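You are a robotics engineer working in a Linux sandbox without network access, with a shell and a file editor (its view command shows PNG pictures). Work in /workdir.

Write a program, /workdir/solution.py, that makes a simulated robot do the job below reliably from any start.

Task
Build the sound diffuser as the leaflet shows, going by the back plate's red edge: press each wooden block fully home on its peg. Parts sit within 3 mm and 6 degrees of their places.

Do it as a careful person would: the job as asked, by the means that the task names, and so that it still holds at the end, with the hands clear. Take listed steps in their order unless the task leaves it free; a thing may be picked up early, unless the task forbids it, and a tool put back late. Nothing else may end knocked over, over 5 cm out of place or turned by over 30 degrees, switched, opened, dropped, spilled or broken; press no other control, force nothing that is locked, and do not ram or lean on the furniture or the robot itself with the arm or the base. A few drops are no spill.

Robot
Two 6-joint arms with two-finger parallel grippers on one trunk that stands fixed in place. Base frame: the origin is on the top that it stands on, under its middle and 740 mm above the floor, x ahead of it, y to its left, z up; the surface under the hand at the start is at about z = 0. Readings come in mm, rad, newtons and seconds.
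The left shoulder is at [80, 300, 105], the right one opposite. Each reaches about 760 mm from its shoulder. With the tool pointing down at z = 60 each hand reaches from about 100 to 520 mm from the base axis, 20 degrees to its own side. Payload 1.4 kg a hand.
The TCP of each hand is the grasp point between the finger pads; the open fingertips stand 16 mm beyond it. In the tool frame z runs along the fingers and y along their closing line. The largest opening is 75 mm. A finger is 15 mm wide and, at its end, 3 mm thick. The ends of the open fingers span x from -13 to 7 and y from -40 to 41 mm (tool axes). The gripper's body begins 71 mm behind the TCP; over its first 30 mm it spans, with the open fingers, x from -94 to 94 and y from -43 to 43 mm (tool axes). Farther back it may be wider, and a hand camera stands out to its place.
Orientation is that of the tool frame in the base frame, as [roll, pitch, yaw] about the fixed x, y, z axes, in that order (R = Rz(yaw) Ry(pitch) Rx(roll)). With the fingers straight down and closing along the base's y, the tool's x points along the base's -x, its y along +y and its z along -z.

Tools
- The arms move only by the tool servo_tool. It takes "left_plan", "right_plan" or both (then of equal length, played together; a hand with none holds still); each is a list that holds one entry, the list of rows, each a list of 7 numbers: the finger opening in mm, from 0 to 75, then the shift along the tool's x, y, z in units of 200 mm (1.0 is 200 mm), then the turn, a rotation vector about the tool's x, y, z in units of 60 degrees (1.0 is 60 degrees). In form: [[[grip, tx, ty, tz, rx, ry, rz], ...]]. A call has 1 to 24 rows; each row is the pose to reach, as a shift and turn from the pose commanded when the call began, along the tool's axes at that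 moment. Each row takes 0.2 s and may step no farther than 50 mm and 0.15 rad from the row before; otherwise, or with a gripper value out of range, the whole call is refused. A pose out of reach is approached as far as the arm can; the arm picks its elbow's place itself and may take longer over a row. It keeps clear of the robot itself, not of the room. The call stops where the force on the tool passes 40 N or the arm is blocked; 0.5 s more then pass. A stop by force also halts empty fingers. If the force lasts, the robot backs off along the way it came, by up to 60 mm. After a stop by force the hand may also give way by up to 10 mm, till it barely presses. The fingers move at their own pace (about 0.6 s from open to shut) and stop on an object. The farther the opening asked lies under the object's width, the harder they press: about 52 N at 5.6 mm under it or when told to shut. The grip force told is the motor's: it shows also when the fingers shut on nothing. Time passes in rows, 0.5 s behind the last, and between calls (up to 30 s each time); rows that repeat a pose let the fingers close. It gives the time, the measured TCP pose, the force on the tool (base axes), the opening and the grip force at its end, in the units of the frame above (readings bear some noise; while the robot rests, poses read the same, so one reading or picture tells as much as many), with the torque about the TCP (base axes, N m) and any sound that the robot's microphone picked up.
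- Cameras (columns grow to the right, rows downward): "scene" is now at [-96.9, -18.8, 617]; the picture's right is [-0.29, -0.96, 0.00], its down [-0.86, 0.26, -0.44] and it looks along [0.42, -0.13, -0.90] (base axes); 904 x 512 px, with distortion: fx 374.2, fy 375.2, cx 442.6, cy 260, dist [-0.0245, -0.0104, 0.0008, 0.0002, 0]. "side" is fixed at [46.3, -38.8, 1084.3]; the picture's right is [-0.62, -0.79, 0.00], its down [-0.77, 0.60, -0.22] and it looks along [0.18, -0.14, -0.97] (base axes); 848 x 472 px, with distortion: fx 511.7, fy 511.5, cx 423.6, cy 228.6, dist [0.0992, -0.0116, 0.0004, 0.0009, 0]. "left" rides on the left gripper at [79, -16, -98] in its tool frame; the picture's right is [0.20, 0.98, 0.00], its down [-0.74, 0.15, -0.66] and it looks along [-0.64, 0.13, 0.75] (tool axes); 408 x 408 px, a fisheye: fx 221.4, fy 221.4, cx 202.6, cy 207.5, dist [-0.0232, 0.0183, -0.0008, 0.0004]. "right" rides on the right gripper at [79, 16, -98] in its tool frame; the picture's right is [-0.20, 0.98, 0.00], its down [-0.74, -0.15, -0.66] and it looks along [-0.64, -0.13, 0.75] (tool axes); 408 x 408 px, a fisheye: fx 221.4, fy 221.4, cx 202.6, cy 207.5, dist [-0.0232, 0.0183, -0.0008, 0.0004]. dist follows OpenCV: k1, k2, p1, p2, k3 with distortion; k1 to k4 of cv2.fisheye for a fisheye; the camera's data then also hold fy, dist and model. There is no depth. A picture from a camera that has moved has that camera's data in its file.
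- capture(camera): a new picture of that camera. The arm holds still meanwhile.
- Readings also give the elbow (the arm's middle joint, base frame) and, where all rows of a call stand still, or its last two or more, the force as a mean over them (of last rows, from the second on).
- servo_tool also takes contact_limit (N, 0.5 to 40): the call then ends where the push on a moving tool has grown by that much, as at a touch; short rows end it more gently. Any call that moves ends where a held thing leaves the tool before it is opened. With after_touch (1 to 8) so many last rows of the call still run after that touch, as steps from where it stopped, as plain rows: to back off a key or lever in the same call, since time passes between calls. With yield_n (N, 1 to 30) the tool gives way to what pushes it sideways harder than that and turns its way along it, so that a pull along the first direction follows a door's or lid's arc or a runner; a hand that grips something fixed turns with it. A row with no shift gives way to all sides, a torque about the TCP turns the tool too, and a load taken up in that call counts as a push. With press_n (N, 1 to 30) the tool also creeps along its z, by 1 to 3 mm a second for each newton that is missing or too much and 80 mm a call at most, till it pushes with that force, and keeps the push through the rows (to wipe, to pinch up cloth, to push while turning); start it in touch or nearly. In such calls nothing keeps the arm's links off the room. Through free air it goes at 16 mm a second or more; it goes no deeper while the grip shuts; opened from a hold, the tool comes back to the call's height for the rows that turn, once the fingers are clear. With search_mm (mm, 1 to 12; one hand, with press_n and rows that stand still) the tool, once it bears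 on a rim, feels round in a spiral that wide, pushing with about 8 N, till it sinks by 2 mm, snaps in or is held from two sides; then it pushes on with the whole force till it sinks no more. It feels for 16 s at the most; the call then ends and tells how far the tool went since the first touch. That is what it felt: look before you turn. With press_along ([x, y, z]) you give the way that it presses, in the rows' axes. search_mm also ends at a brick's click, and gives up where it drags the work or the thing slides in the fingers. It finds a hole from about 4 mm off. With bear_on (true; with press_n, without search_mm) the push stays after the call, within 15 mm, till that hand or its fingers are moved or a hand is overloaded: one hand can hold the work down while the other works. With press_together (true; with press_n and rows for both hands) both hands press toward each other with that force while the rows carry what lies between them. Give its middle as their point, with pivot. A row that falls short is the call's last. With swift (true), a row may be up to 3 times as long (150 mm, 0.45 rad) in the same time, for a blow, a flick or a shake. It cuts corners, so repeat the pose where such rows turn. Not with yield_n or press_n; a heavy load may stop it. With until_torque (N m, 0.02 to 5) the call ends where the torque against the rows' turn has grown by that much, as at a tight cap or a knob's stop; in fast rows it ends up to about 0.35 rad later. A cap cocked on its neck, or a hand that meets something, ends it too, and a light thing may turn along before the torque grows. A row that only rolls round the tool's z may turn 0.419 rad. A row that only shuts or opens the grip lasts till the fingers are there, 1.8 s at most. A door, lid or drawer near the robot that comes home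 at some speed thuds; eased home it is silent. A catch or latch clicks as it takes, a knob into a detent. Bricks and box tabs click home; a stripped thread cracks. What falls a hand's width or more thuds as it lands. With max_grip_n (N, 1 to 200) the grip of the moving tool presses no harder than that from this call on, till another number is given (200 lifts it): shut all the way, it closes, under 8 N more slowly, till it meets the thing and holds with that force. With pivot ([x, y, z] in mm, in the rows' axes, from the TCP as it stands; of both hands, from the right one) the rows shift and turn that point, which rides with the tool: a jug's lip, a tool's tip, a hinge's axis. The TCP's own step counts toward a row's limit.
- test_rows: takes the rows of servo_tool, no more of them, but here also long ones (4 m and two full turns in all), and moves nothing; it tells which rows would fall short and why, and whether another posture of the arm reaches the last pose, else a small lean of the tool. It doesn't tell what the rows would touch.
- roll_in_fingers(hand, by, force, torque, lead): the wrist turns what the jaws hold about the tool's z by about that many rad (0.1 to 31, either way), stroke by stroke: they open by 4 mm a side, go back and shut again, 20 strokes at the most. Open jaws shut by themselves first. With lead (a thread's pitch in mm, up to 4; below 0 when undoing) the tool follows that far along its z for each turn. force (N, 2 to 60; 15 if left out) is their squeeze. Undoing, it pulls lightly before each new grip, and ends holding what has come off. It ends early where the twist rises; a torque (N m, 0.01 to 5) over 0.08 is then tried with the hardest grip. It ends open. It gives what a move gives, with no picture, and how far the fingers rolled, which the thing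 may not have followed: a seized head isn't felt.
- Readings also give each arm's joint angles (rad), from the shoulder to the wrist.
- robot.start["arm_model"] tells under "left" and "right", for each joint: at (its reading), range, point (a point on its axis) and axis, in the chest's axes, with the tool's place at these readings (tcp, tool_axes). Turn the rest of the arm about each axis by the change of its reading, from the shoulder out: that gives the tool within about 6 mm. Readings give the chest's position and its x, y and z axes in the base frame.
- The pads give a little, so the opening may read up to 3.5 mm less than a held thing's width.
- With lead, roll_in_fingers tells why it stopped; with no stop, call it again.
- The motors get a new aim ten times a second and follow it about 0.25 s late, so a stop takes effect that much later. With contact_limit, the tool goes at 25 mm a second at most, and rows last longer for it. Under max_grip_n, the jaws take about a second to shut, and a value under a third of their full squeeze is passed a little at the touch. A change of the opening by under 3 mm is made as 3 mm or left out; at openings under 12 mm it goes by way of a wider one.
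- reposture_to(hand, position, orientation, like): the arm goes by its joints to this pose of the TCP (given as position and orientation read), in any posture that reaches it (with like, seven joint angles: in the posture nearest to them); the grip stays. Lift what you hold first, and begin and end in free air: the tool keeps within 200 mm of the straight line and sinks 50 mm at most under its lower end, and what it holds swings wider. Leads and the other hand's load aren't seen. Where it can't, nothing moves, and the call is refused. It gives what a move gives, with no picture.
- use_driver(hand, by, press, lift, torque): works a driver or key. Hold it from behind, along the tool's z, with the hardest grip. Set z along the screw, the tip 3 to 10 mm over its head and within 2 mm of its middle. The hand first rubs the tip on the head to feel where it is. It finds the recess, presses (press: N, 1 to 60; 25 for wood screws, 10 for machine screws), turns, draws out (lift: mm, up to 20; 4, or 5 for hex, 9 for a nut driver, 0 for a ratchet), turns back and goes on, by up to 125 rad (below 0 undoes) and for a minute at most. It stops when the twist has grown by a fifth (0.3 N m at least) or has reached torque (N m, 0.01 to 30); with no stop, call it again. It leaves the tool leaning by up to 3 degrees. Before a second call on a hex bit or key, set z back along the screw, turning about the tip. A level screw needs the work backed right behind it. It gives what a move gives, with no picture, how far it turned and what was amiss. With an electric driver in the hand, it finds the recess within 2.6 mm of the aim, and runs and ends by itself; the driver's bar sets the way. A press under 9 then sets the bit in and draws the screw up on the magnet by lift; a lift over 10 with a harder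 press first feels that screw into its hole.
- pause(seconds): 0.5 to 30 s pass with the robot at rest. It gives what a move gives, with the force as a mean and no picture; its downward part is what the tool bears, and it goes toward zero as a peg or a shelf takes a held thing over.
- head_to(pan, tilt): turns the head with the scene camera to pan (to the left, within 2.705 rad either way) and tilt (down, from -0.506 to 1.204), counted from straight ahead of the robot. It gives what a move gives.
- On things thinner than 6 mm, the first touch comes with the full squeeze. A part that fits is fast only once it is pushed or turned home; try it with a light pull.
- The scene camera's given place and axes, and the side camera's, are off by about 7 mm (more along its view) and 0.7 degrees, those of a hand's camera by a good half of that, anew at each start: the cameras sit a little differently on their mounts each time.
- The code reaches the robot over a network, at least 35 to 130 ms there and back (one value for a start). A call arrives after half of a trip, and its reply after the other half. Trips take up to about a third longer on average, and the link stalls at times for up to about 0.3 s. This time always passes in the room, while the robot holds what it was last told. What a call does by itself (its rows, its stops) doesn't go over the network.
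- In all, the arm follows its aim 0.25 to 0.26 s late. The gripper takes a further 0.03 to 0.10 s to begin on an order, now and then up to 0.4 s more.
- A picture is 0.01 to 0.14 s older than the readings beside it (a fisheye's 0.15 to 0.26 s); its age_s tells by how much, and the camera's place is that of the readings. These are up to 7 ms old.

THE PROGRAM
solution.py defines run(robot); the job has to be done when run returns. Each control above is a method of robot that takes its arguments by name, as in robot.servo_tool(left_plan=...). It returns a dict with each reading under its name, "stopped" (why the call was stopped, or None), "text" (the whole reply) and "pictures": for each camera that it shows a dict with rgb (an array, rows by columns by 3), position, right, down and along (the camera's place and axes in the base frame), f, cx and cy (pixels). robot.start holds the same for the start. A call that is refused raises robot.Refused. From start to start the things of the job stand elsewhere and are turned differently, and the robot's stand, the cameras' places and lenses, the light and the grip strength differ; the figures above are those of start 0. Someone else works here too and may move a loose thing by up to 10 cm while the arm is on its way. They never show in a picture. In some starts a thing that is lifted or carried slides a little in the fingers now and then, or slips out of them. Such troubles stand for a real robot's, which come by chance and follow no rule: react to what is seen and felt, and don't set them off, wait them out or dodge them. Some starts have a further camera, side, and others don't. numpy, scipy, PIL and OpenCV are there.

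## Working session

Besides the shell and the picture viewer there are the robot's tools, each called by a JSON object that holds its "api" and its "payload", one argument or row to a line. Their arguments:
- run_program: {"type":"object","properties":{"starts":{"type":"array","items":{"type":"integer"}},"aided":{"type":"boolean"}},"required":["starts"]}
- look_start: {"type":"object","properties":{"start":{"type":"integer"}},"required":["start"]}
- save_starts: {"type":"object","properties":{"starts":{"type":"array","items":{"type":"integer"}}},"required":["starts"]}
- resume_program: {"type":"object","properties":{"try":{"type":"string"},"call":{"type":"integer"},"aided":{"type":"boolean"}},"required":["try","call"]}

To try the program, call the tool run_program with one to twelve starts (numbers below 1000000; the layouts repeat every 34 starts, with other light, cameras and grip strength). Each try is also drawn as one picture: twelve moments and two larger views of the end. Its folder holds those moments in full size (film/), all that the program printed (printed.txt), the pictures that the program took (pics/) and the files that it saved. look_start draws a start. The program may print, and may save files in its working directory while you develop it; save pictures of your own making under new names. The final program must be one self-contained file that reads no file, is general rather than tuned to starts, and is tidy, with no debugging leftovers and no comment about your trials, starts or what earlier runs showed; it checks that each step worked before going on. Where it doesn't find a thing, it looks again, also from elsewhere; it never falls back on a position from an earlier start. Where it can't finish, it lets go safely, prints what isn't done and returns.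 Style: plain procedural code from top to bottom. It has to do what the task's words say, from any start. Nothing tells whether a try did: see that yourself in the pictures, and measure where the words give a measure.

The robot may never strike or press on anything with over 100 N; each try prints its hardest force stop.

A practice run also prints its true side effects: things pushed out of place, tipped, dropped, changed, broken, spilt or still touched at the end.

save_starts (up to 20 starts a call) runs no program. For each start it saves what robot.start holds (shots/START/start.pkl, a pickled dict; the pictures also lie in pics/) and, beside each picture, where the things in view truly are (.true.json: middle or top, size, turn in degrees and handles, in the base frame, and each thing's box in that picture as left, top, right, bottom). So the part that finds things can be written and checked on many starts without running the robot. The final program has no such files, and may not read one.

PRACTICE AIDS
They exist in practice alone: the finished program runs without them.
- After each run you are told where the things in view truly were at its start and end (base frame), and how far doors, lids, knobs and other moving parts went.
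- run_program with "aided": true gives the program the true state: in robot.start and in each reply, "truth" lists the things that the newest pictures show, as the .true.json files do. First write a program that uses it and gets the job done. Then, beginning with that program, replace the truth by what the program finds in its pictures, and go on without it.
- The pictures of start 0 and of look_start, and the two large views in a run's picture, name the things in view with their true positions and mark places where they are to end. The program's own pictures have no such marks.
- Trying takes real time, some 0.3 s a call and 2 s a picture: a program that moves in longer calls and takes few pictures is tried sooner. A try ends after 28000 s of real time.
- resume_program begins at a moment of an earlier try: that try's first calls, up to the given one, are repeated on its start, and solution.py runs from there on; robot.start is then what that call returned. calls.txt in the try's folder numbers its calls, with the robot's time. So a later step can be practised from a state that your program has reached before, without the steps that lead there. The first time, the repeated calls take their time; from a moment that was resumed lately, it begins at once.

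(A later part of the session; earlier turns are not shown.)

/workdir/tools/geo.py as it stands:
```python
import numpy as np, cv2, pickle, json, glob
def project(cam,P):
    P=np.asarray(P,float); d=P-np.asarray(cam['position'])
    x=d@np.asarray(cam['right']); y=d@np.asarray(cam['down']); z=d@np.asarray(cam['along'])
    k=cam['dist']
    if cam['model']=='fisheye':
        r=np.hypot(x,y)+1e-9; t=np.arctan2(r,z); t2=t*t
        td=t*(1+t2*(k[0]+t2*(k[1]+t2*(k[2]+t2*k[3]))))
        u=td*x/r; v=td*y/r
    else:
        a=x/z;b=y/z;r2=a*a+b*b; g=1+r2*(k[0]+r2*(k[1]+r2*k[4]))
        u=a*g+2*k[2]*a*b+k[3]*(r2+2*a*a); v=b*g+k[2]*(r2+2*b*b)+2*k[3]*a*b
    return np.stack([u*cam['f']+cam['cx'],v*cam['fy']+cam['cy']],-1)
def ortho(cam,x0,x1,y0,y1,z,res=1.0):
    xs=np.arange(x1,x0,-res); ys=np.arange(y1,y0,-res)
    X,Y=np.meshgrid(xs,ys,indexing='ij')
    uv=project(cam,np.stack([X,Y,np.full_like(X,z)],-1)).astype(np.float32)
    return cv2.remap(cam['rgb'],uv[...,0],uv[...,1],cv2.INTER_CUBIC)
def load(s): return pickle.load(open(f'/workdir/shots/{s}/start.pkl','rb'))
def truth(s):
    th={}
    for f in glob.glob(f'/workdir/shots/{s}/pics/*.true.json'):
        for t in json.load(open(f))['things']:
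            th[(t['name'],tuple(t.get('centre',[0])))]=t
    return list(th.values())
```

```bash
cd /workdir && ls && ls runs | tail -25 && cat src/70_work.py
```

```text
exp
pics
runs
shots
solution.py
src
src_v1
src_v2
src_v3
start0
tools
v
015_start7
015_start8
015_start9
016_start0
017_start0
018_start10
018_start12
018_start13
018_start14
018_start16
018_start17
018_start18
018_start19
018_start2
018_start20
019_start22
019_start23
019_start24
019_start27
019_start28
019_start30
019_start31
019_start32
019_start33
019_start34
# ---------------------------------------------------------------- taking blocks and putting them down

def hover_height(job, arm, tool, least):
    """How far above a pose the hand is clear of the things around it."""
    heights = np.arange(least, least + 121, 10.0)
    joints = joints_for(arm, np.array([shift(h * EZ) @ tool for h in heights]))
    width = arm["grip"] if arm["held"] is None else SIDE
    worth = (np.minimum(arm_room(arm, joints, width, obstacles(job), arm["held"]), 40)
             + 2 * np.minimum(own_room(arm, joints, width, arm["held"]) - 8, 0) - 0.12 * heights)
    return heights[np.where(reach_room(arm, joints) > 0.06, worth, -1e3 - heights).argmax()]


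def avoid(job, arm, tool, refused=False):
    """Keep later plans off a pose that went badly, or that the robot won't take. Returns False."""
    joints = joints_for(arm, tool)
    job["avoid"].append((arm["hand"], joints, 0.15, np.inf, 1.0))
    if refused:
        own = min(own_room(arm, joints[None], PICK_WIDTH)[0], 12)
        job["avoid"] += [(arm["hand"], joints, 0.05, np.inf, np.inf), (arm["hand"], joints, 0.4, own + 2, np.inf)]
    return False


def within_reach(job, arm, tool):
    """Ask the robot whether the arm can take a pose at all."""
    joints = joints_for(arm, tool)
    aim = in_range(arm, joints - joint_errors(arm, joints, np.zeros(6), arm["errors"]))
    return "no clear posture" not in test_aims(job, arm, [aim]) or avoid(job, arm, tool, True)


def come_over(job, arm, tool, least):
    """Travel to a place above a pose, and make sure that the arm can go down from there."""
    if not travel(job, arm, shift(hover_height(job, arm, tool, least) * EZ) @ tool):
        return avoid(job, arm, tool)
    retake_aim(job, arm)
    path = joints_for(arm, np.array(between(true_tool(arm), tool, 15, 0.2)))
    return "fall short" not in test_aims(job, arm, aims_along(arm, path)) or avoid(job, arm, tool, True)


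def go_up(job, arm):
    step_out(job, arm)
    return rise(job, arm, hover_height(job, arm, true_tool(arm), 40))


def has_room(job, arm, tool, width, left_out=None):
    return np.isfinite(tool_costs(job, arm, tool[None], width, obstacles(job, left_out), 20, -2.0))[0]


def holds(arm):
    return abs(arm["width"] - SIDE) < 3.5


def as_held(arm, target):
    """The tool's pose that brings the held block to a target."""
    return target @ inv(arm["held"]["pose"])


def learn_mount(arm):
    """Correct the camera's mount by the held block, which the pads have centred."""
    miss, slopes = -arm["held"]["pose"][1:2, 3], np.zeros((1, len(ERROR_SIGMA)))
    slopes[0, 18:24] = np.r_[EY, np.cross(arm["held"]["pose"][:3, 3] - true_mount(arm)[:3, 3], EY)]
    prior = slopes @ arm["cov"] @ slopes.T + 1.2 ** 2
    if miss[0] ** 2 < 9 * prior[0, 0]:
        learn_errors(arm, slopes, miss, prior, np.zeros((1, 1)))


def grasp_pose(move, height=0):
    """Where the tool takes the block of a move, or a height above that in the plane of the pads."""
    tool = nudge(move["block"]["pose"], move["skew"]) @ move["grasp"]
    return shift(height * (EZ - tool[2, 1] * tool[:3, 1])) @ tool


def pick_up(job, arm, move):
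    """Try to take a block. Returns False after a setback; the hand also stays empty where a new plan is needed."""
    block, planned = move["block"], grasp_pose(move)
    arm["grip"] = PICK_WIDTH
    if not (within_reach(job, arm, planned) and within_reach(job, arm, move["target"] @ move["grasp"])
            and come_over(job, arm, planned, 40)):
        return True
    for height in (28, 0):
        view = look(job, arm)
        if view is None or not blocks_in_place(job, view, planned, block):
            job["doubted"] = [view] if view else []
            return view is None and avoid(job, arm, planned)
        change = offset(grasp_pose(move), planned)
        if (np.linalg.norm(change[:3]) > 12 or np.linalg.norm(change[3:]) > 12 * DEG
                or not has_room(job, arm, grasp_pose(move), PICK_WIDTH, block)):
            return go_up(job, arm)
        if not glide(job, arm, grasp_pose(move, height), 10):
            return avoid(job, arm, planned)
    tool = grasp_pose(move)
    for _ in range(2):
        if distance(true_tool(arm), tool) > 2.8:
            glide(job, arm, tool)
    if distance(true_tool(arm), tool) < 6:
        set_grip(job, arm, 0)
    if not holds(arm):
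        return avoid(job, arm, planned)
    held = inv(move["grasp"])
    held[[0, 2], 3] = (inv(true_tool(arm)) @ block["pose"])[[0, 2], 3]
    arm["held"] = dict(block, pose=held, cov=None)
    job["blocks"] = [b for b in job["blocks"] if b is not block]
    if not go_up(job, arm) or not holds(arm):
        return False
    hand_view(job, arm)
    if arm["held"]["support"] > 0.6:
        learn_mount(arm)
    return arm["held"]["support"] > 0.4


def put_down(job, arm, target):
    """Set the held block down on the board."""
    if not has_room(job, arm, as_held(arm, target), PICK_WIDTH) or not come_over(job, arm, as_held(arm, target), 30):
        return False
    for height, stride in ((10, 12), (-1, 4)):
        view = look(job, arm)
        if view:
            blocks_in_place(job, view, target)
        if not holds(arm) or not has_room(job, arm, as_held(arm, target), PICK_WIDTH):
            return avoid(job, arm, as_held(arm, target))
        if not glide(job, arm, shift(height * EZ) @ as_held(arm, target), stride):
            return False
    for _ in range(2):
        if (true_tool(arm) - as_held(arm, target))[2, 3] > 1.5:
            glide(job, arm, shift(-2 * EZ) @ as_held(arm, target))
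    if (true_tool(arm) - as_held(arm, target))[2, 3] > 7 or not holds(arm):
        return avoid(job, arm, as_held(arm, target))
    pose = target.copy()
    pose[:2, 3] = (true_tool(arm) @ arm["held"]["pose"])[:2, 3]
    job["blocks"].append(dict(arm["held"], pose=pose, cov=spread((3, 3, 0.5), (0.5, 0.5, 4))))
    arm["held"] = None
    set_grip(job, arm, PICK_WIDTH)
    return go_up(job, arm)


def let_go(job, arm):
    """Free a hand after a setback; a block that it still holds is put down where there is room."""
    for _ in range(4):
        if arm["held"] is not None and holds(arm):
            go_up(job, arm)
            hand_view(job, arm)
            target = plan_put_down(job, arm)
            if target is not None:
                put_down(job, arm, target)
    if arm["held"] is not None and holds(arm):
        drop = corners(dict(arm["held"], pose=true_tool(arm) @ arm["held"]["pose"]))[:, 2].min() - BOARD_TOP
        glide(job, arm, shift(-drop * EZ) @ true_tool(arm), 5)
    arm["held"] = None
    set_grip(job, arm, PICK_WIDTH)
    go_up(job, arm)


# ---------------------------------------------------------------- pressing blocks home

JOINT_STIFFNESS = np.array([80.0, 80.0, 80.0, 10.0, 10.0, 10.0]) * 1000
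# With a block in the hand the push stays under the robot's stop, whose backing off would lift the plate.
HELD_FORCES, TAMP_FORCES = (30, 35), (30, 37, 52)


def foot_of(arm):
    return arm["held"]["pose"] @ shift(-arm["held"]["half"][2] * EZ)


def foot_miss(arm, seat):
    """The step from where the held block's foot is to where it is to go."""
    return offset(seat @ shift(-arm["held"]["half"][2] * EZ), true_tool(arm) @ foot_of(arm))


def line_up(job, arm, goal, tolerance):
    """Bring the held block to a pose, and steer it till the camera sees it there."""
    if not glide(job, arm, as_held(arm, goal), 8):
        return False
    for _ in range(6):
        if not holds(arm) or look(job, arm, False) is None or arm["held"]["support"] < 0.4:
            return False
        miss = foot_miss(arm, goal)
        tilt = np.linalg.norm(miss[3:5])
        if miss[2] < -7.5:
            return False
        if np.linalg.norm(miss[:2]) < tolerance and abs(miss[5]) < 1.4 * tolerance * DEG and tilt < 2 * DEG:
            return True
        joints = true_joints(arm)
        weights = np.array([1, 1, 0.1, 30, 30, 60])
        reluctance = np.diag([40, 400, 400, 25, 25, 8] if tilt < 1.7 * DEG and miss[2] < 3 else np.zeros(6))
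        slopes = np.vstack([weights[:, None] * jacobian(arm["hand"], joints, foot_of(arm)), reluctance])
        if not follow(job, arm, [joints + np.linalg.lstsq(slopes, np.r_[weights * miss, np.zeros(6)], rcond=None)[0]], 2):
            return False
    return np.linalg.norm(foot_miss(arm, goal)[:2]) < 2 * tolerance


def rims(job, cell):
    """The heights over a seat that its block has to pass, each with a shift away from what stands that high."""
    shifts = {}
    for r, c in job["done"]:
        away = PEG_XY[cell] - PEG_XY[r, c]
        if np.abs(away).max() < 1.5 * PITCH:
            height = LENGTH[DESIGN[r][c]]
            shifts[height] = shifts.get(height, 0) + away / PITCH * (0.3 if away.all() else 1)
    return [(height, job["plate"][:3, :2] @ np.clip(1.5 * shifts[height], -1.5, 1.5))
            for height in sorted(shifts, reverse=True)]


def wiggle(job, arm, place):
    """Bear lightly on the peg and circle with a sideways push, so that the socket's mouth slips over it."""
    joints, turn = ik(arm["hand"], arm["read"]), np.arange(20) * 45 * DEG
    circle = 2.5 * np.c_[np.cos(turn), np.sin(turn)] + np.clip(0.7 * foot_miss(arm, place)[:2], -1.5, 1.5)
    forces = np.c_[np.interp(np.arange(20), (0, 6, 15, 18), (0.3, 1, 1, 0))[:, None] * circle, np.full(20, -5)]
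    lead = arm["way"] * np.where(arm["way"] > 0, *arm["friction"]) * (1, 1, 1, 0, 0, 0)
    slopes = jacobian(arm["hand"], joints, foot_of(arm))[:3]
    return play(job, arm, in_range(arm, joints + lead + forces @ slopes / JOINT_STIFFNESS))


def lower_past(job, arm, place, rim, tolerance):
    """Lower the held block past an edge that stands so high over a place. Tells whether it went by."""
    snaps = job["snaps"]
    for _ in range(5):
        if not holds(arm) or not has_room(job, arm, as_held(arm, place), RELEASE_WIDTH):
            return False
        if (line_up(job, arm, shift((rim + 5) * EZ) @ place, tolerance)
                and glide(job, arm, as_held(arm, shift((rim - 10) * EZ) @ place), 2.5)):
            for _ in range(2):
                if rim == PEG_HEIGHT and 5 < -foot_miss(arm, place)[2] < rim + 0.3:
                    wiggle(job, arm, place)
            if -foot_miss(arm, place)[2] < rim - 4 or job["snaps"] > snaps:
                return True
            place = shift(np.r_[np.clip(0.4 * foot_miss(arm, place)[:2], -0.8, 0.8), 0]) @ place
        rise(job, arm, 10)
    return False


def press_with(job, arm, point, force):
    """Move the motors' aims so that a point of the tool bears straight down with a force."""
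    per_newton = jacobian(arm["hand"], ik(arm["hand"], arm["read"]), point)[2] / JOINT_STIFFNESS
    more = (force - arm["force"][2]) * np.array([0.3, 0.65, 1, 1, 1])
    aims = in_range(arm, ik(arm["hand"], arm["aim"]) - more[:, None] * per_newton)
    return (more[-1] < 0 or "fall short" not in test_aims(job, arm, aims)) and play(job, arm, aims)


def bear_down(job, arm, point, forces, snaps):
    """Press harder and harder till more than so many snaps have been heard; then ease off."""
    for force in forces:
        if not press_with(job, arm, point, force) or job["snaps"] > snaps:
            break
    if not arm["aim_lost"]:
        press_with(job, arm, point, 5)
    return job["snaps"] > snaps


def seat_error(job, view, cell):
    """How many mm a block is from its seat in a view; 0 where the view can't tell."""
    seat = seat_pose(job, cell)
    block = make_block(DESIGN[cell[0]][cell[1]], seat, spread((3, 3, 5), 3))
    rest = dict(job, done=[c for c in job["done"] if c != cell])
    fit([dict(view, cov=None)], [block], built_boxes(rest) + job["blocks"], (5, 3, 1.5))
    if block["shown"] < 8:
        return 0
    return distance(block["pose"], seat) if block["support"] > 0.35 else np.inf


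def tamp(job, arm, cell):
    """Press a block that is on its peg home with the shut fingertips. Tells whether it snapped."""
    snaps, tip = job["snaps"], shift((3, 0, 16))
    top = seat_pose(job, cell)[:3, 3] + LENGTH[DESIGN[cell[0]][cell[1]]] / 2 * EZ
    tools = np.array([frame(tool_axes(heading * DEG, lean * DEG), top) @ inv(tip)
                      for heading in range(0, 360, 15) for lean in (10, 25)])
    set_grip(job, arm, 0)
    for _ in range(3):
        costs = tool_costs(job, arm, shift(8 * EZ) @ tools, 0, obstacles(job), 30)
        tool = tools[costs.argmin()]
        if (np.isfinite(costs.min()) and come_over(job, arm, tool, 35) and look(job, arm)
                and glide(job, arm, shift(14 * EZ) @ tool) and look(job, arm) and glide(job, arm, tool, 3)):
            bear_down(job, arm, tip, TAMP_FORCES, snaps)
            go_up(job, arm)
        if job["snaps"] > snaps:
            break
        avoid(job, arm, tool)
    set_grip(job, arm, PICK_WIDTH)
    return job["snaps"] > snaps


def press_home(job, arm, cell, seat):
    """Lower the held block between its neighbours onto its peg, press it home and let go."""
    snaps = job["snaps"]
    if not (has_room(job, arm, as_held(arm, seat), RELEASE_WIDTH)
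            and come_over(job, arm, as_held(arm, seat), entry_height(job, cell) + 17)):
        return False
    look(job, arm, False)
    if not (all(lower_past(job, arm, shift(away) @ seat, rim, 1.8) for rim, away in rims(job, cell))
            and lower_past(job, arm, seat, PEG_HEIGHT, 1.2)):
        return avoid(job, arm, as_held(arm, seat))
    snapped = bear_down(job, arm, foot_of(arm), HELD_FORCES, snaps)
    arm["held"] = None
    job["done"].append(cell)
    set_grip(job, arm, RELEASE_WIDTH)
    retake_aim(job, arm)
    glide(job, arm, shift(hover_height(job, arm, true_tool(arm), 40) * EZ) @ true_tool(arm), 12)
    if snapped:
        return True
    view = look(job, arm)
    if view and seat_error(job, view, cell) > 8:
        job["done"].remove(cell)
        return False
    if not tamp(job, arm, cell):
        job["unsure"].append(cell)
    return True


# ---------------------------------------------------------------- the job

def carry_out(job, move):
    """Make one move. Tells whether the blocks are still where they are thought to be."""
    arm, block = job["arms"][move["hand"]], move["block"]
    if block["socket"] < 1 and block["pose"][2, 2] < 0.7 and block["inspected"] < 2:
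        inspect_ends(job, block)
        return True
    went_well = park(job, other_arm(job, arm)) and pick_up(job, arm, move)
    if went_well and arm["held"] is not None:
        if move["cell"]:
            went_well = press_home(job, arm, move["cell"], move["target"])
        else:
            went_well = put_down(job, arm, move["target"])
    if not went_well:
        let_go(job, arm)
    return went_well


def fill_cell(job, cell):
    """Make moves till a cell has its block, finding the blocks anew after each setback."""
    setbacks = 0
    for _ in range(60):
        move = plan_move(job, cell)
        job["doubted"] = []
        if move["cost"] == np.inf:
            job["avoid"] = []
        if move["cost"] == np.inf or not carry_out(job, move):
            setbacks += 1
            survey(job, job["doubted"])
        if cell in job["done"] or setbacks > 8:
            break
    return cell in job["done"]


def run(robot):
    job = begin(robot)
    if job is None:
        print("Not done: the back plate wasn't found.")
        return
    try:
        survey(job, [])
        for cell in [(r, c) for kind in STEPS for r, c in CELLS if DESIGN[r][c] == kind]:
            if not fill_cell(job, cell):
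                break
    except (robot.Refused, ValueError) as trouble:
        print("Stopped early:", trouble)
    for arm in job["arms"].values():
        if arm["held"] is not None or arm["grip"] < SIDE:
            let_go(job, arm)
        park(job, arm)
    if len(job["done"]) < len(CELLS):
        print("Not done: no block in (row, column)", [cell for cell in CELLS if cell not in job["done"]])
    if job["unsure"]:
        print("Pressed, but not heard to snap home: (row, column)", job["unsure"])
```

```bash
cd /workdir && cat tools/tr.sh && tools/tr.sh 019_start33 60 180 | cut -c1-260
```

```text
#!/bin/bash
# tr.sh run [from to [all]]
f=/workdir/runs/$1/trace.txt
if [ -z "$4" ]; then
awk -F'[][ ]' -v a=${2:-0} -v b=${3:-99999} '$2>=a && $2<=b' $f | grep -v "glide\|mount\|None snap\|press .* True\|lower_past True\|bear_down True\|pick_up True\|put_down True\|press_home True\|line_up .* True\|travel . True\|let_go\|found" | grep -v " look . miss" | sed -E 's/ t[0-9]+ r[0-9]+//; s/array//g; s/ +/ /g; s/\. / /g; s/\.\]/]/g' | cut -c1-170
else
awk -F'[][ ]' -v a=$2 -v b=$3 '$2>=a && $2<=b' $f | sed -E 's/ t[0-9]+ r[0-9]+//; s/array//g; s/ +/ /g; s/\. / /g; s/\.\]/]/g; s/ sd \[[^]]*\]//' | cut -c1-170
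fi
[62] RETRY
[74] PLAN (2, 1) beige [341 10 25] z [-0 -0 1] sock 2.4 right cost 0.4 lean 10 -> (2, 1) lean 10
[97] PLAN (3, 2) beige [ 195 -296 24] z [0 0 1] sock 7.1 right cost 1.0 lean 11 -> (3, 2) lean 10
[121] WIGGLE True [ 0.8 -0.9 -0.6]
[126] bear_down False
[130] seat_error 0.6219371542192856
[142] ! servo_tool ['press_with', 'bear_down', 'tamp', 'press_home'] stopped in row 3 (right hand): the force on the tool passed its limit at 50 N (the readings are from 
[143] press 52 False F [ 0 -1 4]
[143] bear_down False
[144] avoid False
[156] ! servo_tool ['press_with', 'bear_down', 'tamp', 'press_home'] stopped in row 3 (right hand): the force on the tool passed its limit at 44 N (the readings are from 
[157] press 52 False F [-1 0 7]
[157] bear_down False
[158] avoid False
[170] ! servo_tool ['press_with', 'bear_down', 'tamp', 'press_home'] stopped in row 3 (right hand): the force on the tool passed its limit at 44 N (the readings are from 
[171] press 52 False F [-2 0 6]
[171] bear_down False
[172] avoid False
[173] tamp False
[173] PLAN (1, 2) orange [ 372 -385 36] z [-0 -0 1] sock 5.8 right cost 0.2 lean 9 -> (1, 2) lean 10
```

```bash
cd /workdir && tools/tr.sh 019_start33 105 145 all | cut -c1-220; sed -n 105,132p runs/019_start33/calls.txt | cut -c1-300; cat src/40_arm.py
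```

```text
[105] glide True off [ 1 0.5 -0.4 -0.2 -0 0.1] push [ 0.2 0.3 0.8 -0.3 0.7 0.2] F [ 1 -1 2]
[107] glide True off [-1.7 0 -0.7 0.2 0.1 0.2] push [ 0.1 -0.5 -1.4 1.5 0.5 0.3] F [ 1 -2 -2]
[108] mount [0.6] [ 5.9 2.3 -1.4 -0 -0.7 0.1]
[108] pick_up True
[110] travel r True [ 223 -183 119] off [-0.9 -0.2 -1.8 -0.3 0.3 0.1]
[112] look r miss [-1.3 -0.5 0.8 0.3 -0.1 0.1] sup 0.80/1 held [-1.7 -0.5 13.9] 0.91
[113] glide True off [-0.3 -1.5 -0.9 -0.4 0.2 -0.2] push [-0.3 0.4 0.7 -0.5 0.8 -0.5] F [-0 0 2]
[114] look r miss [-0.1 -0 0.7 0.2 0 0 ] sup 0.78/1 held [-1.6 -0.4 13.6] 0.92
[114] line_up 30 True [ 0.1 1.2 0.1 0.4 -0.1 0.2]
[115] glide True off [ 0.4 0.1 -1.4 0 0.2 0.1] push [-0.3 -0 0.8 -0.3 0.9 -0.4] F [0 2 2]
[115] lower_past True
[116] glide True off [ 1.2 -0.4 0.3 0 -0.3 -0.2] push [ 0.4 -0.7 -1.1 0.7 -0.6 0.3] F [-0 -2 -3]
[117] look r miss [ 0.8 -0 0.2 -0.2 0 -0 ] sup 0.79/1 held [-1.6 -0.4 13.8] 0.92
[119] look r miss [0 0.6 0.3 0.1 0 0.1] sup 0.78/1 held [-1.5 -0.4 13.8] 0.93
[119] line_up 15 True [-0.2 0.7 -1.9 0.2 -0 0.1]
[120] glide True off [-0.5 1.9 6.9 -0.1 -0.3 0.5] push [ 0 0.9 1.9 -1.8 1.1 -0.5] F [ 0 -2 12]
[121] WIGGLE True [ 0.8 -0.9 -0.6]
[121] lower_past True
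[123] press 30 True F [-0 -1 25]
[125] press 35 True F [-2 -0 32]
[126] press 5 True F [-1 -1 11]
[126] bear_down False
[129] glide True off [-0 -1.1 0.5 -0.1 -0 -0.2] push [ 0.2 -0.6 -1.1 0.3 -0.2 0 ] F [-1 1 -3]
[130] look r miss [-0.2 -0.2 -0.5 0 -0.1 0.2] sup 0.81/1 
[130] seat_error 0.6219371542192856
[132] travel r True [ 223 -182 107] off [ 0.3 -0.9 -0.2 -0.1 0 -0.1]
[134] look r miss [-0.5 -0.5 1.1 -0.3 0.2 -0 ] sup 0.88/1 
[135] glide True off [-0.9 0.2 0.8 0.2 0.2 0.4] push [ 0.5 0.7 0.8 -0.7 0.6 -0.1] F [-0 0 1]
[136] look r miss [-0 -0.4 -0.4 0 0 0 ] sup 0.88/1 
[137] glide True off [0.3 0.4 1 0.1 0 0.2] push [ 0.5 0.5 1.1 -0.9 -0.7 0.5] F [ 2 -1 4]
[139] press 30 True F [ 2 -1 27]
[141] press 37 True F [ 2 -1 37]
[142] ! servo_tool ['press_with', 'bear_down', 'tamp', 'press_home'] stopped in row 3 (right hand): the force on the tool passed its limit at 50 N (the readings are from 
[143] press 52 False F [ 0 -1 4]
[143] bear_down False
[144] glide True off [-0.2 -0.4 -2.6 -0.5 1 0.1] push [ 0.1 -1.7 -1 1.6 -0.1 0.1] F [ 0 -1 -3]
[144] avoid False
105 149.9 s servo_tool
106 151.4 s servo_tool
107 152.7 s servo_tool
108 152.8 s capture
109 157.1 s servo_tool
110 161.9 s servo_tool
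111 162.0 s test_rows
112 162.1 s capture
113 164.0 s servo_tool
114 164.1 s capture
115 166.3 s servo_tool
116 167.5 s servo_tool
117 167.6 s capture
118 168.9 s servo_tool
119 169.0 s capture
120 171.5 s servo_tool
121 176.1 s servo_tool
122 176.2 s test_rows
123 177.7 s servo_tool
124 177.8 s test_rows
125 179.4 s servo_tool
126 181.0 s servo_tool
127 181.8 s servo_tool
128 182.6 s reposture_to
129 184.8 s servo_tool
130 184.9 s capture
131 186.2 s servo_tool
132 190.8 s servo_tool
# ---------------------------------------------------------------- moving an arm

# An arm's errors: joint offsets, sag, wind-up under the motors' push, camera mount, base shift.
ERROR_MEAN = np.r_[np.zeros(12), np.full(6, 0.25), np.zeros(8)]
ERROR_SIGMA = np.r_[np.full(6, 2.0 * DEG), np.array([0.01, 1, 1, 1.5, 1.5, 1]) * DEG, np.full(6, 0.2),
                    np.full(3, 2.5), np.full(3, 0.4 * DEG), np.full(2, 11.0)]
ERROR_WANDER = np.array([0.2, 0.3, 0.3, 0.6, 0.6, 0.6]) * DEG
# How far a joint's aim has to lead it, forward and backward, and by how many rows the wrist lags the arm.
FRICTION = np.array([[0.33, 0.8, 0.72, 0.72, 0.62, 0.52], [0.38, 0.95, 1.2, 0.8, 0.66, 0.54]]) * DEG
LAG = np.array([0, 0, 0, 0.65, 0.65, 0.6])
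PARKED = {"left": frame(tool_axes(20 * DEG, 25 * DEG), (310, 390, 200)),
          "right": frame(tool_axes(-85 * DEG, 25 * DEG), (83, -565, 200))}


def read_pose(reply, hand):
    return frame(Rotation.from_euler("xyz", reply[hand + "_orientation"]).as_matrix(), reply[hand + "_position"])


def make_arm(start, hand):
    read = read_pose(start, hand)
    return {"hand": hand, "aim": read, "read": read, "grip": 75.0, "width": start[hand + "_width"],
            "mount": inv(read) @ make_view(start["pictures"][hand])["pose"], "held": None, "white": None,
            "errors": ERROR_MEAN.copy(), "cov": np.diag(ERROR_SIGMA ** 2), "friction": FRICTION.copy(),
            "parked": ik(hand, PARKED[hand]), "way": np.zeros(6), "aim_lost": False}


def take_readings(job, reply):
    for arm in job["arms"].values():
        read = read_pose(reply, arm["hand"])
        moved = np.abs(ik(arm["hand"], read) - ik(arm["hand"], arm["read"]))
        arm["cov"][:6, :6] += np.diag(ERROR_WANDER ** 2 * np.minimum(moved.sum() / 2 + moved * 5, 1))
        arm["read"], arm["width"] = read, reply[arm["hand"] + "_width"]
        arm["force"] = np.array(reply[arm["hand"] + "_contact_force"])
    job["snaps"] += "snap" in str(reply.get("heard"))
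    return reply


def motor_push(arm):
    """How far the joints' aims lie beyond their readings."""
    return ik(arm["hand"], arm["aim"]) - ik(arm["hand"], arm["read"])


def joint_errors(arm, joints, push, errors):
    weight = jacobian(arm["hand"], joints, shift((-44, 0, -70)))[2] / (300, 300, 300, 150, 100, 100)
    return errors[:6] + errors[6:12] * weight - errors[12:18] * push


def true_joints(arm, errors=None):
    joints = ik(arm["hand"], arm["read"])
    push = np.clip(motor_push(arm), -3 * DEG, 3 * DEG)
    return joints + joint_errors(arm, joints, push, arm["errors"] if errors is None else errors)


def base_shift(arm):
    return shift(np.r_[arm["errors"][24:], 0])


def true_tool(arm):
    return base_shift(arm) @ fk(arm["hand"], true_joints(arm))


def true_mount(arm):
    return nudge(arm["mount"], arm["errors"][18:24])


def joints_for(arm, tool):
    return ik(arm["hand"], inv(base_shift(arm)) @ tool)


def camera_guess(arm):
    """Where the hand's camera should be, and how that depends on the arm's errors."""
    def camera(errors):
        return (shift(np.r_[errors[24:], 0]) @ fk(arm["hand"], true_joints(arm, errors))
                @ nudge(arm["mount"], errors[18:24]))
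    pose = camera(arm["errors"])
    steps = np.diag(ERROR_SIGMA * 0.01)
    return pose, np.array([offset(camera(arm["errors"] + s), pose) / s.sum() for s in steps]).T


def learn_errors(arm, slopes, miss, prior, posterior):
    """Update the arm's errors from a miss and its covariances before and after it was measured."""
    gain = arm["cov"] @ slopes.T @ np.linalg.inv(prior)
    mount = true_mount(arm)
    arm["errors"] = arm["errors"] + gain @ miss
    arm["cov"] = arm["cov"] - gain @ (prior - posterior) @ gain.T
    if arm["held"] is not None:
        arm["held"]["pose"] = true_mount(arm) @ inv(mount) @ arm["held"]["pose"]


def in_range(arm, joints):
    """The tool's poses for joint angles that are kept within their ranges."""
    return fk(arm["hand"], np.clip(joints, JOINT_RANGE[:, 0], JOINT_RANGE[:, 1]))


def aims_along(arm, path):
    """The poses to command so that the joints follow a path in spite of errors, friction and lag."""
    here, push, aims = true_joints(arm), np.clip(motor_push(arm), -2 * DEG, 2 * DEG), []
    padded = np.vstack([here, path, path[-1]])
    arm["way"] = np.zeros(6)
    for joints, speed in zip(path, (padded[2:] - padded[:-2]) / 2):
        way = np.sign(joints - here) * (np.abs(joints - here) > 0.08 * DEG)
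        needed = np.maximum(np.where(way > 0, *arm["friction"]), np.minimum(way * push, 1.6 * DEG))
        push, here = np.where(way != 0, way * needed, push), np.where(way != 0, joints, here)
        arm["way"] = np.where(way != 0, way, arm["way"])
        aims.append(here - joint_errors(arm, here, push, arm["errors"]) + push + LAG * speed)
    return in_range(arm, np.array(aims))


def between(start, end, stride, angle, eased=False):
    """Poses along the straight way between two poses, without the first."""
    step = offset(end, start)
    count = int(max(np.linalg.norm(step[:3]) / stride, np.linalg.norm(step[3:]) / angle)) + 1
    parts = np.arange(1, count) / count
    if eased:
        parts = parts - 0.1 * np.sin(2 * np.pi * parts)
    return [nudge(start, step * part) for part in parts] + [end]


def as_rows(arm, poses):
    steps = [inv(arm["aim"]) @ pose for pose in poses]
    rows = [[float(arm["grip"])] + (s[:3, 3] / 200).tolist() + (rotvec(s[:3, :3]) / (60 * DEG)).tolist() for s in steps]
    return {arm["hand"] + "_plan": [rows]}


def test_aims(job, arm, aims):
    """What the robot says about going through some poses."""
    return job["robot"].test_rows(**as_rows(arm, aims[-24:]))["text"]


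def play(job, arm, aims):
    """Send poses to the arm as rows. Tells whether they ran without a stop, which resets the aims of both arms."""
    poses = [arm["aim"]]
    for aim in aims:
        poses += between(poses[-1], aim, 48, 0.145)
    for first in range(1, len(poses), 24):
        reply = take_readings(job, job["robot"].servo_tool(**as_rows(arm, poses[first:first + 24])))
        arm["aim"] = poses[first:first + 24][-1]
        if reply["stopped"]:
            for each in job["arms"].values():
                each["aim"], each["aim_lost"] = each["read"], True
            return False
        if "out of reach" in reply["text"]:
            arm["aim"], arm["aim_lost"] = arm["read"], True
            retake_aim(job, arm)
            break
    return True


def follow(job, arm, path, rest):
    """Move the joints along a path and wait for some rows. Tells whether the arm went unhindered."""
    if len(path) > 18:
        return follow(job, arm, path[:len(path) // 2], 1) and follow(job, arm, path[len(path) // 2:], rest)
    before = ik(arm["hand"], arm["read"])
    ran = play(job, arm, aims_along(arm, list(path) + [path[-1]] * rest))
    if not ran or np.abs(true_joints(arm) - path[-1]).max() > 0.2:
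        return False
    needed = arm["way"] * motor_push(arm)
    slid = (np.abs(ik(arm["hand"], arm["read"]) - before) > 0.1 * DEG) & (needed > 0) & (needed < 1.8 * DEG)
    if rest > 1:
        arm["friction"] += 0.35 * (needed - arm["friction"]) * slid * (arm["way"] == [[1], [-1]])
    return True


def glide(job, arm, tool, stride=15.0, rest=2):
    """Move the tool in a straight line."""
    path = joints_for(arm, np.array(between(true_tool(arm), tool, stride, 0.07, True)))
    return joint_room(path).min() > -0.15 and follow(job, arm, path, rest)


def set_grip(job, arm, width):
    arm["grip"] = width
    return play(job, arm, [arm["aim"]])


def retake_aim(job, arm):
    """Give the motors their aim anew where it is no longer what the rows have added up to."""
    if arm["aim_lost"] or np.abs(motor_push(arm)).max() > 2.5 * DEG:
        pose = arm["read"]
        try:
            take_readings(job, job["robot"].reposture_to(
                hand=arm["hand"], position=pose[:3, 3].tolist(),
                orientation=Rotation.from_matrix(pose[:3, :3]).as_euler("xyz").tolist()))
            arm["aim"], arm["aim_lost"] = pose, False
        except job["robot"].Refused:
            arm["aim_lost"] = True


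def other_arm(job, arm):
    return job["arms"][HANDS[1 - HANDS.index(arm["hand"])]]


def find_route(job, arm, goal, boxes):
    """Rows of joint angles from here to the goal that keep clear of the boxes; None if there are none."""
    start = true_joints(arm)
    blend = np.array([np.interp(np.linspace(0, 1, 41), (0, 0.25, 0.75, 1), k) for k in np.eye(4)]).T
    knots = start + np.outer((0, 0.25, 0.75, 1), goal - start)
    limits = JOINT_RANGE + arm["errors"][:6, None] + (0.06, -0.06)
    opening, ramp = max(arm["width"], arm["grip"]), 2 * np.arange(41)
    for width, count in ((0, 1), (1, 50), (0.6, 40), (0.35, 30), (1.3, 90), (0.7, 60), (0.35, 60)):
        tries = np.tile(knots, (count, 1, 1))
        noise = job["random"].standard_normal((count - 1, 3, 6)) * (0.15, 0.2, 0.2, 0.25, 0.2, 0.2)
        tries[1:, 1:3] += width * (noise[:, :1] + 0.7 * noise[:, 1:] - (0, 0.12, 0.1, 0.1, 0, 0)
                                   + job["random"].normal(0, 0.12, (count - 1, 2, 1)) * (goal - start))
        tries[:, 1:3] = np.clip(tries[:, 1:3], limits[:, 0], limits[:, 1])
        paths = (blend @ tries).reshape(-1, 6)
        spare = np.min([arm_room(arm, paths, opening, boxes, arm["held"]), own_room(arm, paths, opening, arm["held"]) + 12,
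                        400 * reach_room(arm, paths) + 10], 0).reshape(count, -1)
        wanted = np.minimum(np.minimum(spare[0, 0], spare[0, -1]), 22) - 2
        lack = np.maximum(np.minimum(np.minimum(spare[0, 0] + ramp, spare[0, -1] + ramp[::-1]), 28) - spare, 0)
        length = np.linalg.norm(np.diff(tries, axis=1), axis=2).sum(1)
        best = (length + 0.3 * lack.max(1) + lack.mean(1)).argmin()
        knots = tries[best]
        if lack[best].max() < 6 and spare[best].min() > wanted and width < 1:
            break
    if spare[best].min() < min(wanted, 8):
        return None
    path = [start]
    for a, b in zip(knots, knots[1:]):
        tools = fk(arm["hand"], np.linspace(a, b, 9))
        steps = np.array([offset(q, p) for p, q in zip(tools, tools[1:])]).reshape(-1, 2, 3)
        count = int(8 * (np.linalg.norm(steps, axis=2) / (40, 0.12)).max()) + 1
        path += list(np.linspace(a, b, count + 1)[1:])
    return path[1:]


def travel(job, arm, tool, rest=3):
    """Take the tool through free air to a pose. Tells whether it got there."""
    retake_aim(job, arm)
    idle = other_arm(job, arm)
    path = find_route(job, arm, joints_for(arm, tool), obstacles(job) + arm_boxes(idle, true_joints(idle)))
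    return path is not None and follow(job, arm, path, rest) and distance(true_tool(arm), tool) < 30


def is_parked(arm):
    return np.linalg.norm(arm["read"][:3, 3] - PARKED[arm["hand"]][:3, 3]) < 60


def park(job, arm):
    return is_parked(arm) or travel(job, arm, base_shift(arm) @ PARKED[arm["hand"]], 1)
```

```bash
cd /workdir && cat tools/dev.py | head -70; cat exp/spy.py 2>/dev/null | head -60; ls exp
```

```text
import sys,glob,pickle,json,os,time
sys.path.insert(0,'/workdir/tools')
import numpy as np
np.set_printoptions(suppress=True,linewidth=200,precision=2)
for _f in sorted(glob.glob('/workdir/src/[0-9]*.py')): exec(compile(open(_f).read(),_f,'exec'))
from geo import load, truth
STARTS=[s for s in sorted(int(x) for x in os.listdir('/workdir/shots')) if os.path.exists(f'/workdir/shots/{s}/start.pkl')]
def plate_y(s): return {11:-60,22:-110,27:-110}.get(s%34,-160)
def tpose(t):
    R=rot([0,0,np.radians(t['yaw'])])
    if t['tilt']>45: R=R@rot([0,np.pi/2,0])
    return frame(R,t['centre'])
def tblocks(tr): return [make_block(t['name'].split()[0],tpose(t)) for t in tr if 'block' in t['name']]
def rpose(r,h): return frame(Rotation.from_euler('xyz',r[h+'_orientation']).as_matrix(),r[h+'_position'])
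PAL=np.array([(120,220,240),(0,120,255),(160,160,0),(40,60,130),(0,0,255),(255,170,170),(70,70,70),(0,160,0)],float)
def labels(v): return np.clip(v['material']@PAL*(0.5+0.5*v['usable'][...,None]),0,255).astype(np.uint8)
def draw(v,boxes,others=[],k=2,col=(0,255,0),im=None,gain=1.0):
    if im is None: im=cv2.resize(np.clip(gain*v['rgb'][...,::-1]*(0.6+0.4*v['usable'][...,None]),0,255).astype(np.uint8),None,fx=k,fy=k,interpolation=cv2.INTER_CUBIC)
    if boxes:
        e=visible_edges(v,boxes,others)
        for p in e['pixels'][e['seen']]: cv2.circle(im,(int((p[0]+.5)*k*16-8),int((p[1]+.5)*k*16-8)),8,col,-1,cv2.LINE_AA,4)
    return im
def grid(ims,cols,path='/workdir/v/a.png'):
    h=max(i.shape[0] for i in ims); w=max(i.shape[1] for i in ims); M=np.zeros((h*((len(ims)+cols-1)//cols),w*cols,3),np.uint8)
    for k,i in enumerate(ims): M[k//cols*h:k//cols*h+i.shape[0],k%cols*w:k%cols*w+i.shape[1]]=i
    cv2.imwrite(path,M)
def getlog(run):
    L=pickle.load(open(f'/workdir/runs/{run}/log.pkl','rb'))
    files=sorted((f for f in glob.glob(f'/workdir/runs/{run}/pics/*.png') if int(os.path.basename(f).split('_')[0])>0),key=lambda f:int(os.path.basename(f).split('_')[0]))
    caps=[e for e in L if e['call']=='capture']
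    for e,f in zip(caps,files): e['file']=f
    return L
def pic(e):
    p=dict(e['pictures'][e['kw']['camera']]); p['rgb']=cv2.imread(e['file'])[...,::-1]; return p
class Fake:
    """replays one capture"""
    Refused=Exception
    def __init__(s,e): s.e=e
    def capture(s,camera): return {'pictures':{camera:pic(s.e)}}
def replay(e):
    import copy
    job=copy.deepcopy(e['job']); job['robot']=Fake(e); return job,job['arms'].get(e['kw']['camera'])
def show(L,idx,cols=3,k=1.0):
    ims=[]
    for i in idx:
        im=cv2.resize(cv2.imread(L[i]['file']),None,fx=k,fy=k,interpolation=cv2.INTER_CUBIC); cv2.putText(im,str(i),(5,20),0,0.7,(0,255,255),2); ims.append(im)
    grid(ims,cols)
def near_truth(e,kind,xy):
    c=[t for t in e.get('truth') or [] if t['name'].startswith(kind) and 'block' in t['name']]
    if not c: return None
    return min(c,key=lambda t:np.linalg.norm(np.array(t['centre'][:2])-xy))
def dump(L,a,b,kind,xy,h='right'):
    for i in range(a,b):
        e=L[i]
        if e['call']=='servo_tool':
            t=near_truth(e,kind,np.array(xy))
            print(i,e['stack'][1],np.round(e[h+'_position'],1),np.round(e[h+'_contact_force'],0),np.round(e[h+'_moment'],1),e.get('heard') or '','STOP' if e['stopped'] else '',t and (t['centre'],t['yaw'],t['tilt']))


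import time, pickle, copy, sys, traceback
np.set_printoptions(suppress=True,linewidth=200,precision=1)
LOG=[]; JOB=[None]; T0=time.time()
def snap():
    if JOB[0] is None: return None
    return copy.deepcopy({k:v for k,v in JOB[0].items() if k!='robot'})
def slim(r):
    e=dict(r)
    if 'pictures' in e: e['pictures']={k:{a:b for a,b in p.items() if a!='rgb'} for k,p in e['pictures'].items()}
    return e
class Spy:
    def __init__(s,robot): s.r=robot; s.start=robot.start; s.Refused=robot.Refused; s.t=0; LOG.append(dict(slim(robot.start),call='start',kw={}))
    def __getattr__(s,name):
        def f(**kw):
            t=time.time(); j=snap(); r=getattr(s.r,name)(**kw)
            e=slim(r); fr=sys._getframe(1); st=[]
            while fr and len(st)<9: st.append(fr.f_code.co_name); fr=fr.f_back
            e.update(call=name,kw=kw,job=j,real=time.time()-t,stack=[x for x in st if x not in('wrapped','<listcomp>')]); s.t=r.get('t',s.t)
            odd=[l for l in r.get('text','').split('\n') if 'leant' in l or 'out of reach' in l]
            if r.get('stopped') or r.get('heard') or odd: say('   !',name,e['stack'][1:5],r.get('stopped'),r.get('heard'),*odd)
            LOG.append(e); return r
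        return f
def say(*a):
    with open('trace.txt','a') as f: print('[%d t%.0f r%.0f]'%(len(LOG)-1,JOB[0]['robot'].t if JOB[0] else 0,time.time()-T0),*a,file=f)
def fmt(o): return np.r_[o[:3],o[3:]/DEG]
def save(): pickle.dump(LOG,open('log.pkl','wb'))
def wrap(name,after):
    g=globals()[name]
    def wrapped(*a,**k):
        r=g(*a,**k); after(r,*a,**k); return r
    globals()[name]=wrapped
def _take(r,job,reply): JOB[0]=job
wrap('take_readings',_take)
def _learn(r,arm,slopes,miss,prior,post):
    LAST['miss']=miss; LAST['sd']=np.sqrt(np.diag(post))
    if len(miss)==1: say('  mount',miss,fmt(arm['errors'][18:24]))
LAST={}
wrap('learn_errors',_learn)
def _sup(r,boxes): LAST['sup']=r; LAST['tries']=LAST.get('tries',0)+1
wrap('mean_support',_sup)
def _look(r,job,arm,loose=True):
    h=arm['held']
    say(' look',arm['hand'][0],'FAILED' if r is None else ('miss %s sd %s'%(fmt(LAST['miss']),fmt(LAST['sd']))),'sup %.2f/%d'%(LAST['sup'],LAST.pop('tries',0)),'' if h is None else 'held %s %.2f'%(h['pose'][:3,3],h.get('support',-1)))
wrap('look',_look)
def _travel(r,job,arm,tool,rest=3): say(' travel',arm['hand'][0],r,tool[:3,3].round(),'off',fmt(offset(true_tool(arm),tool)))
wrap('travel',_travel)
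def _find(r,job,views): say(' found',len(r),'in',len(views),'least %.2f'%min([b['rating'] for b in r]+[9]))
wrap('find_blocks',_find)
base.py
base2.py
e1.py
e2.py
e3.py
e4.py
e5.py
e6.py
e7.py
e8.py
kin.py
short.py
spy.py
trace.py
vcore.py
```

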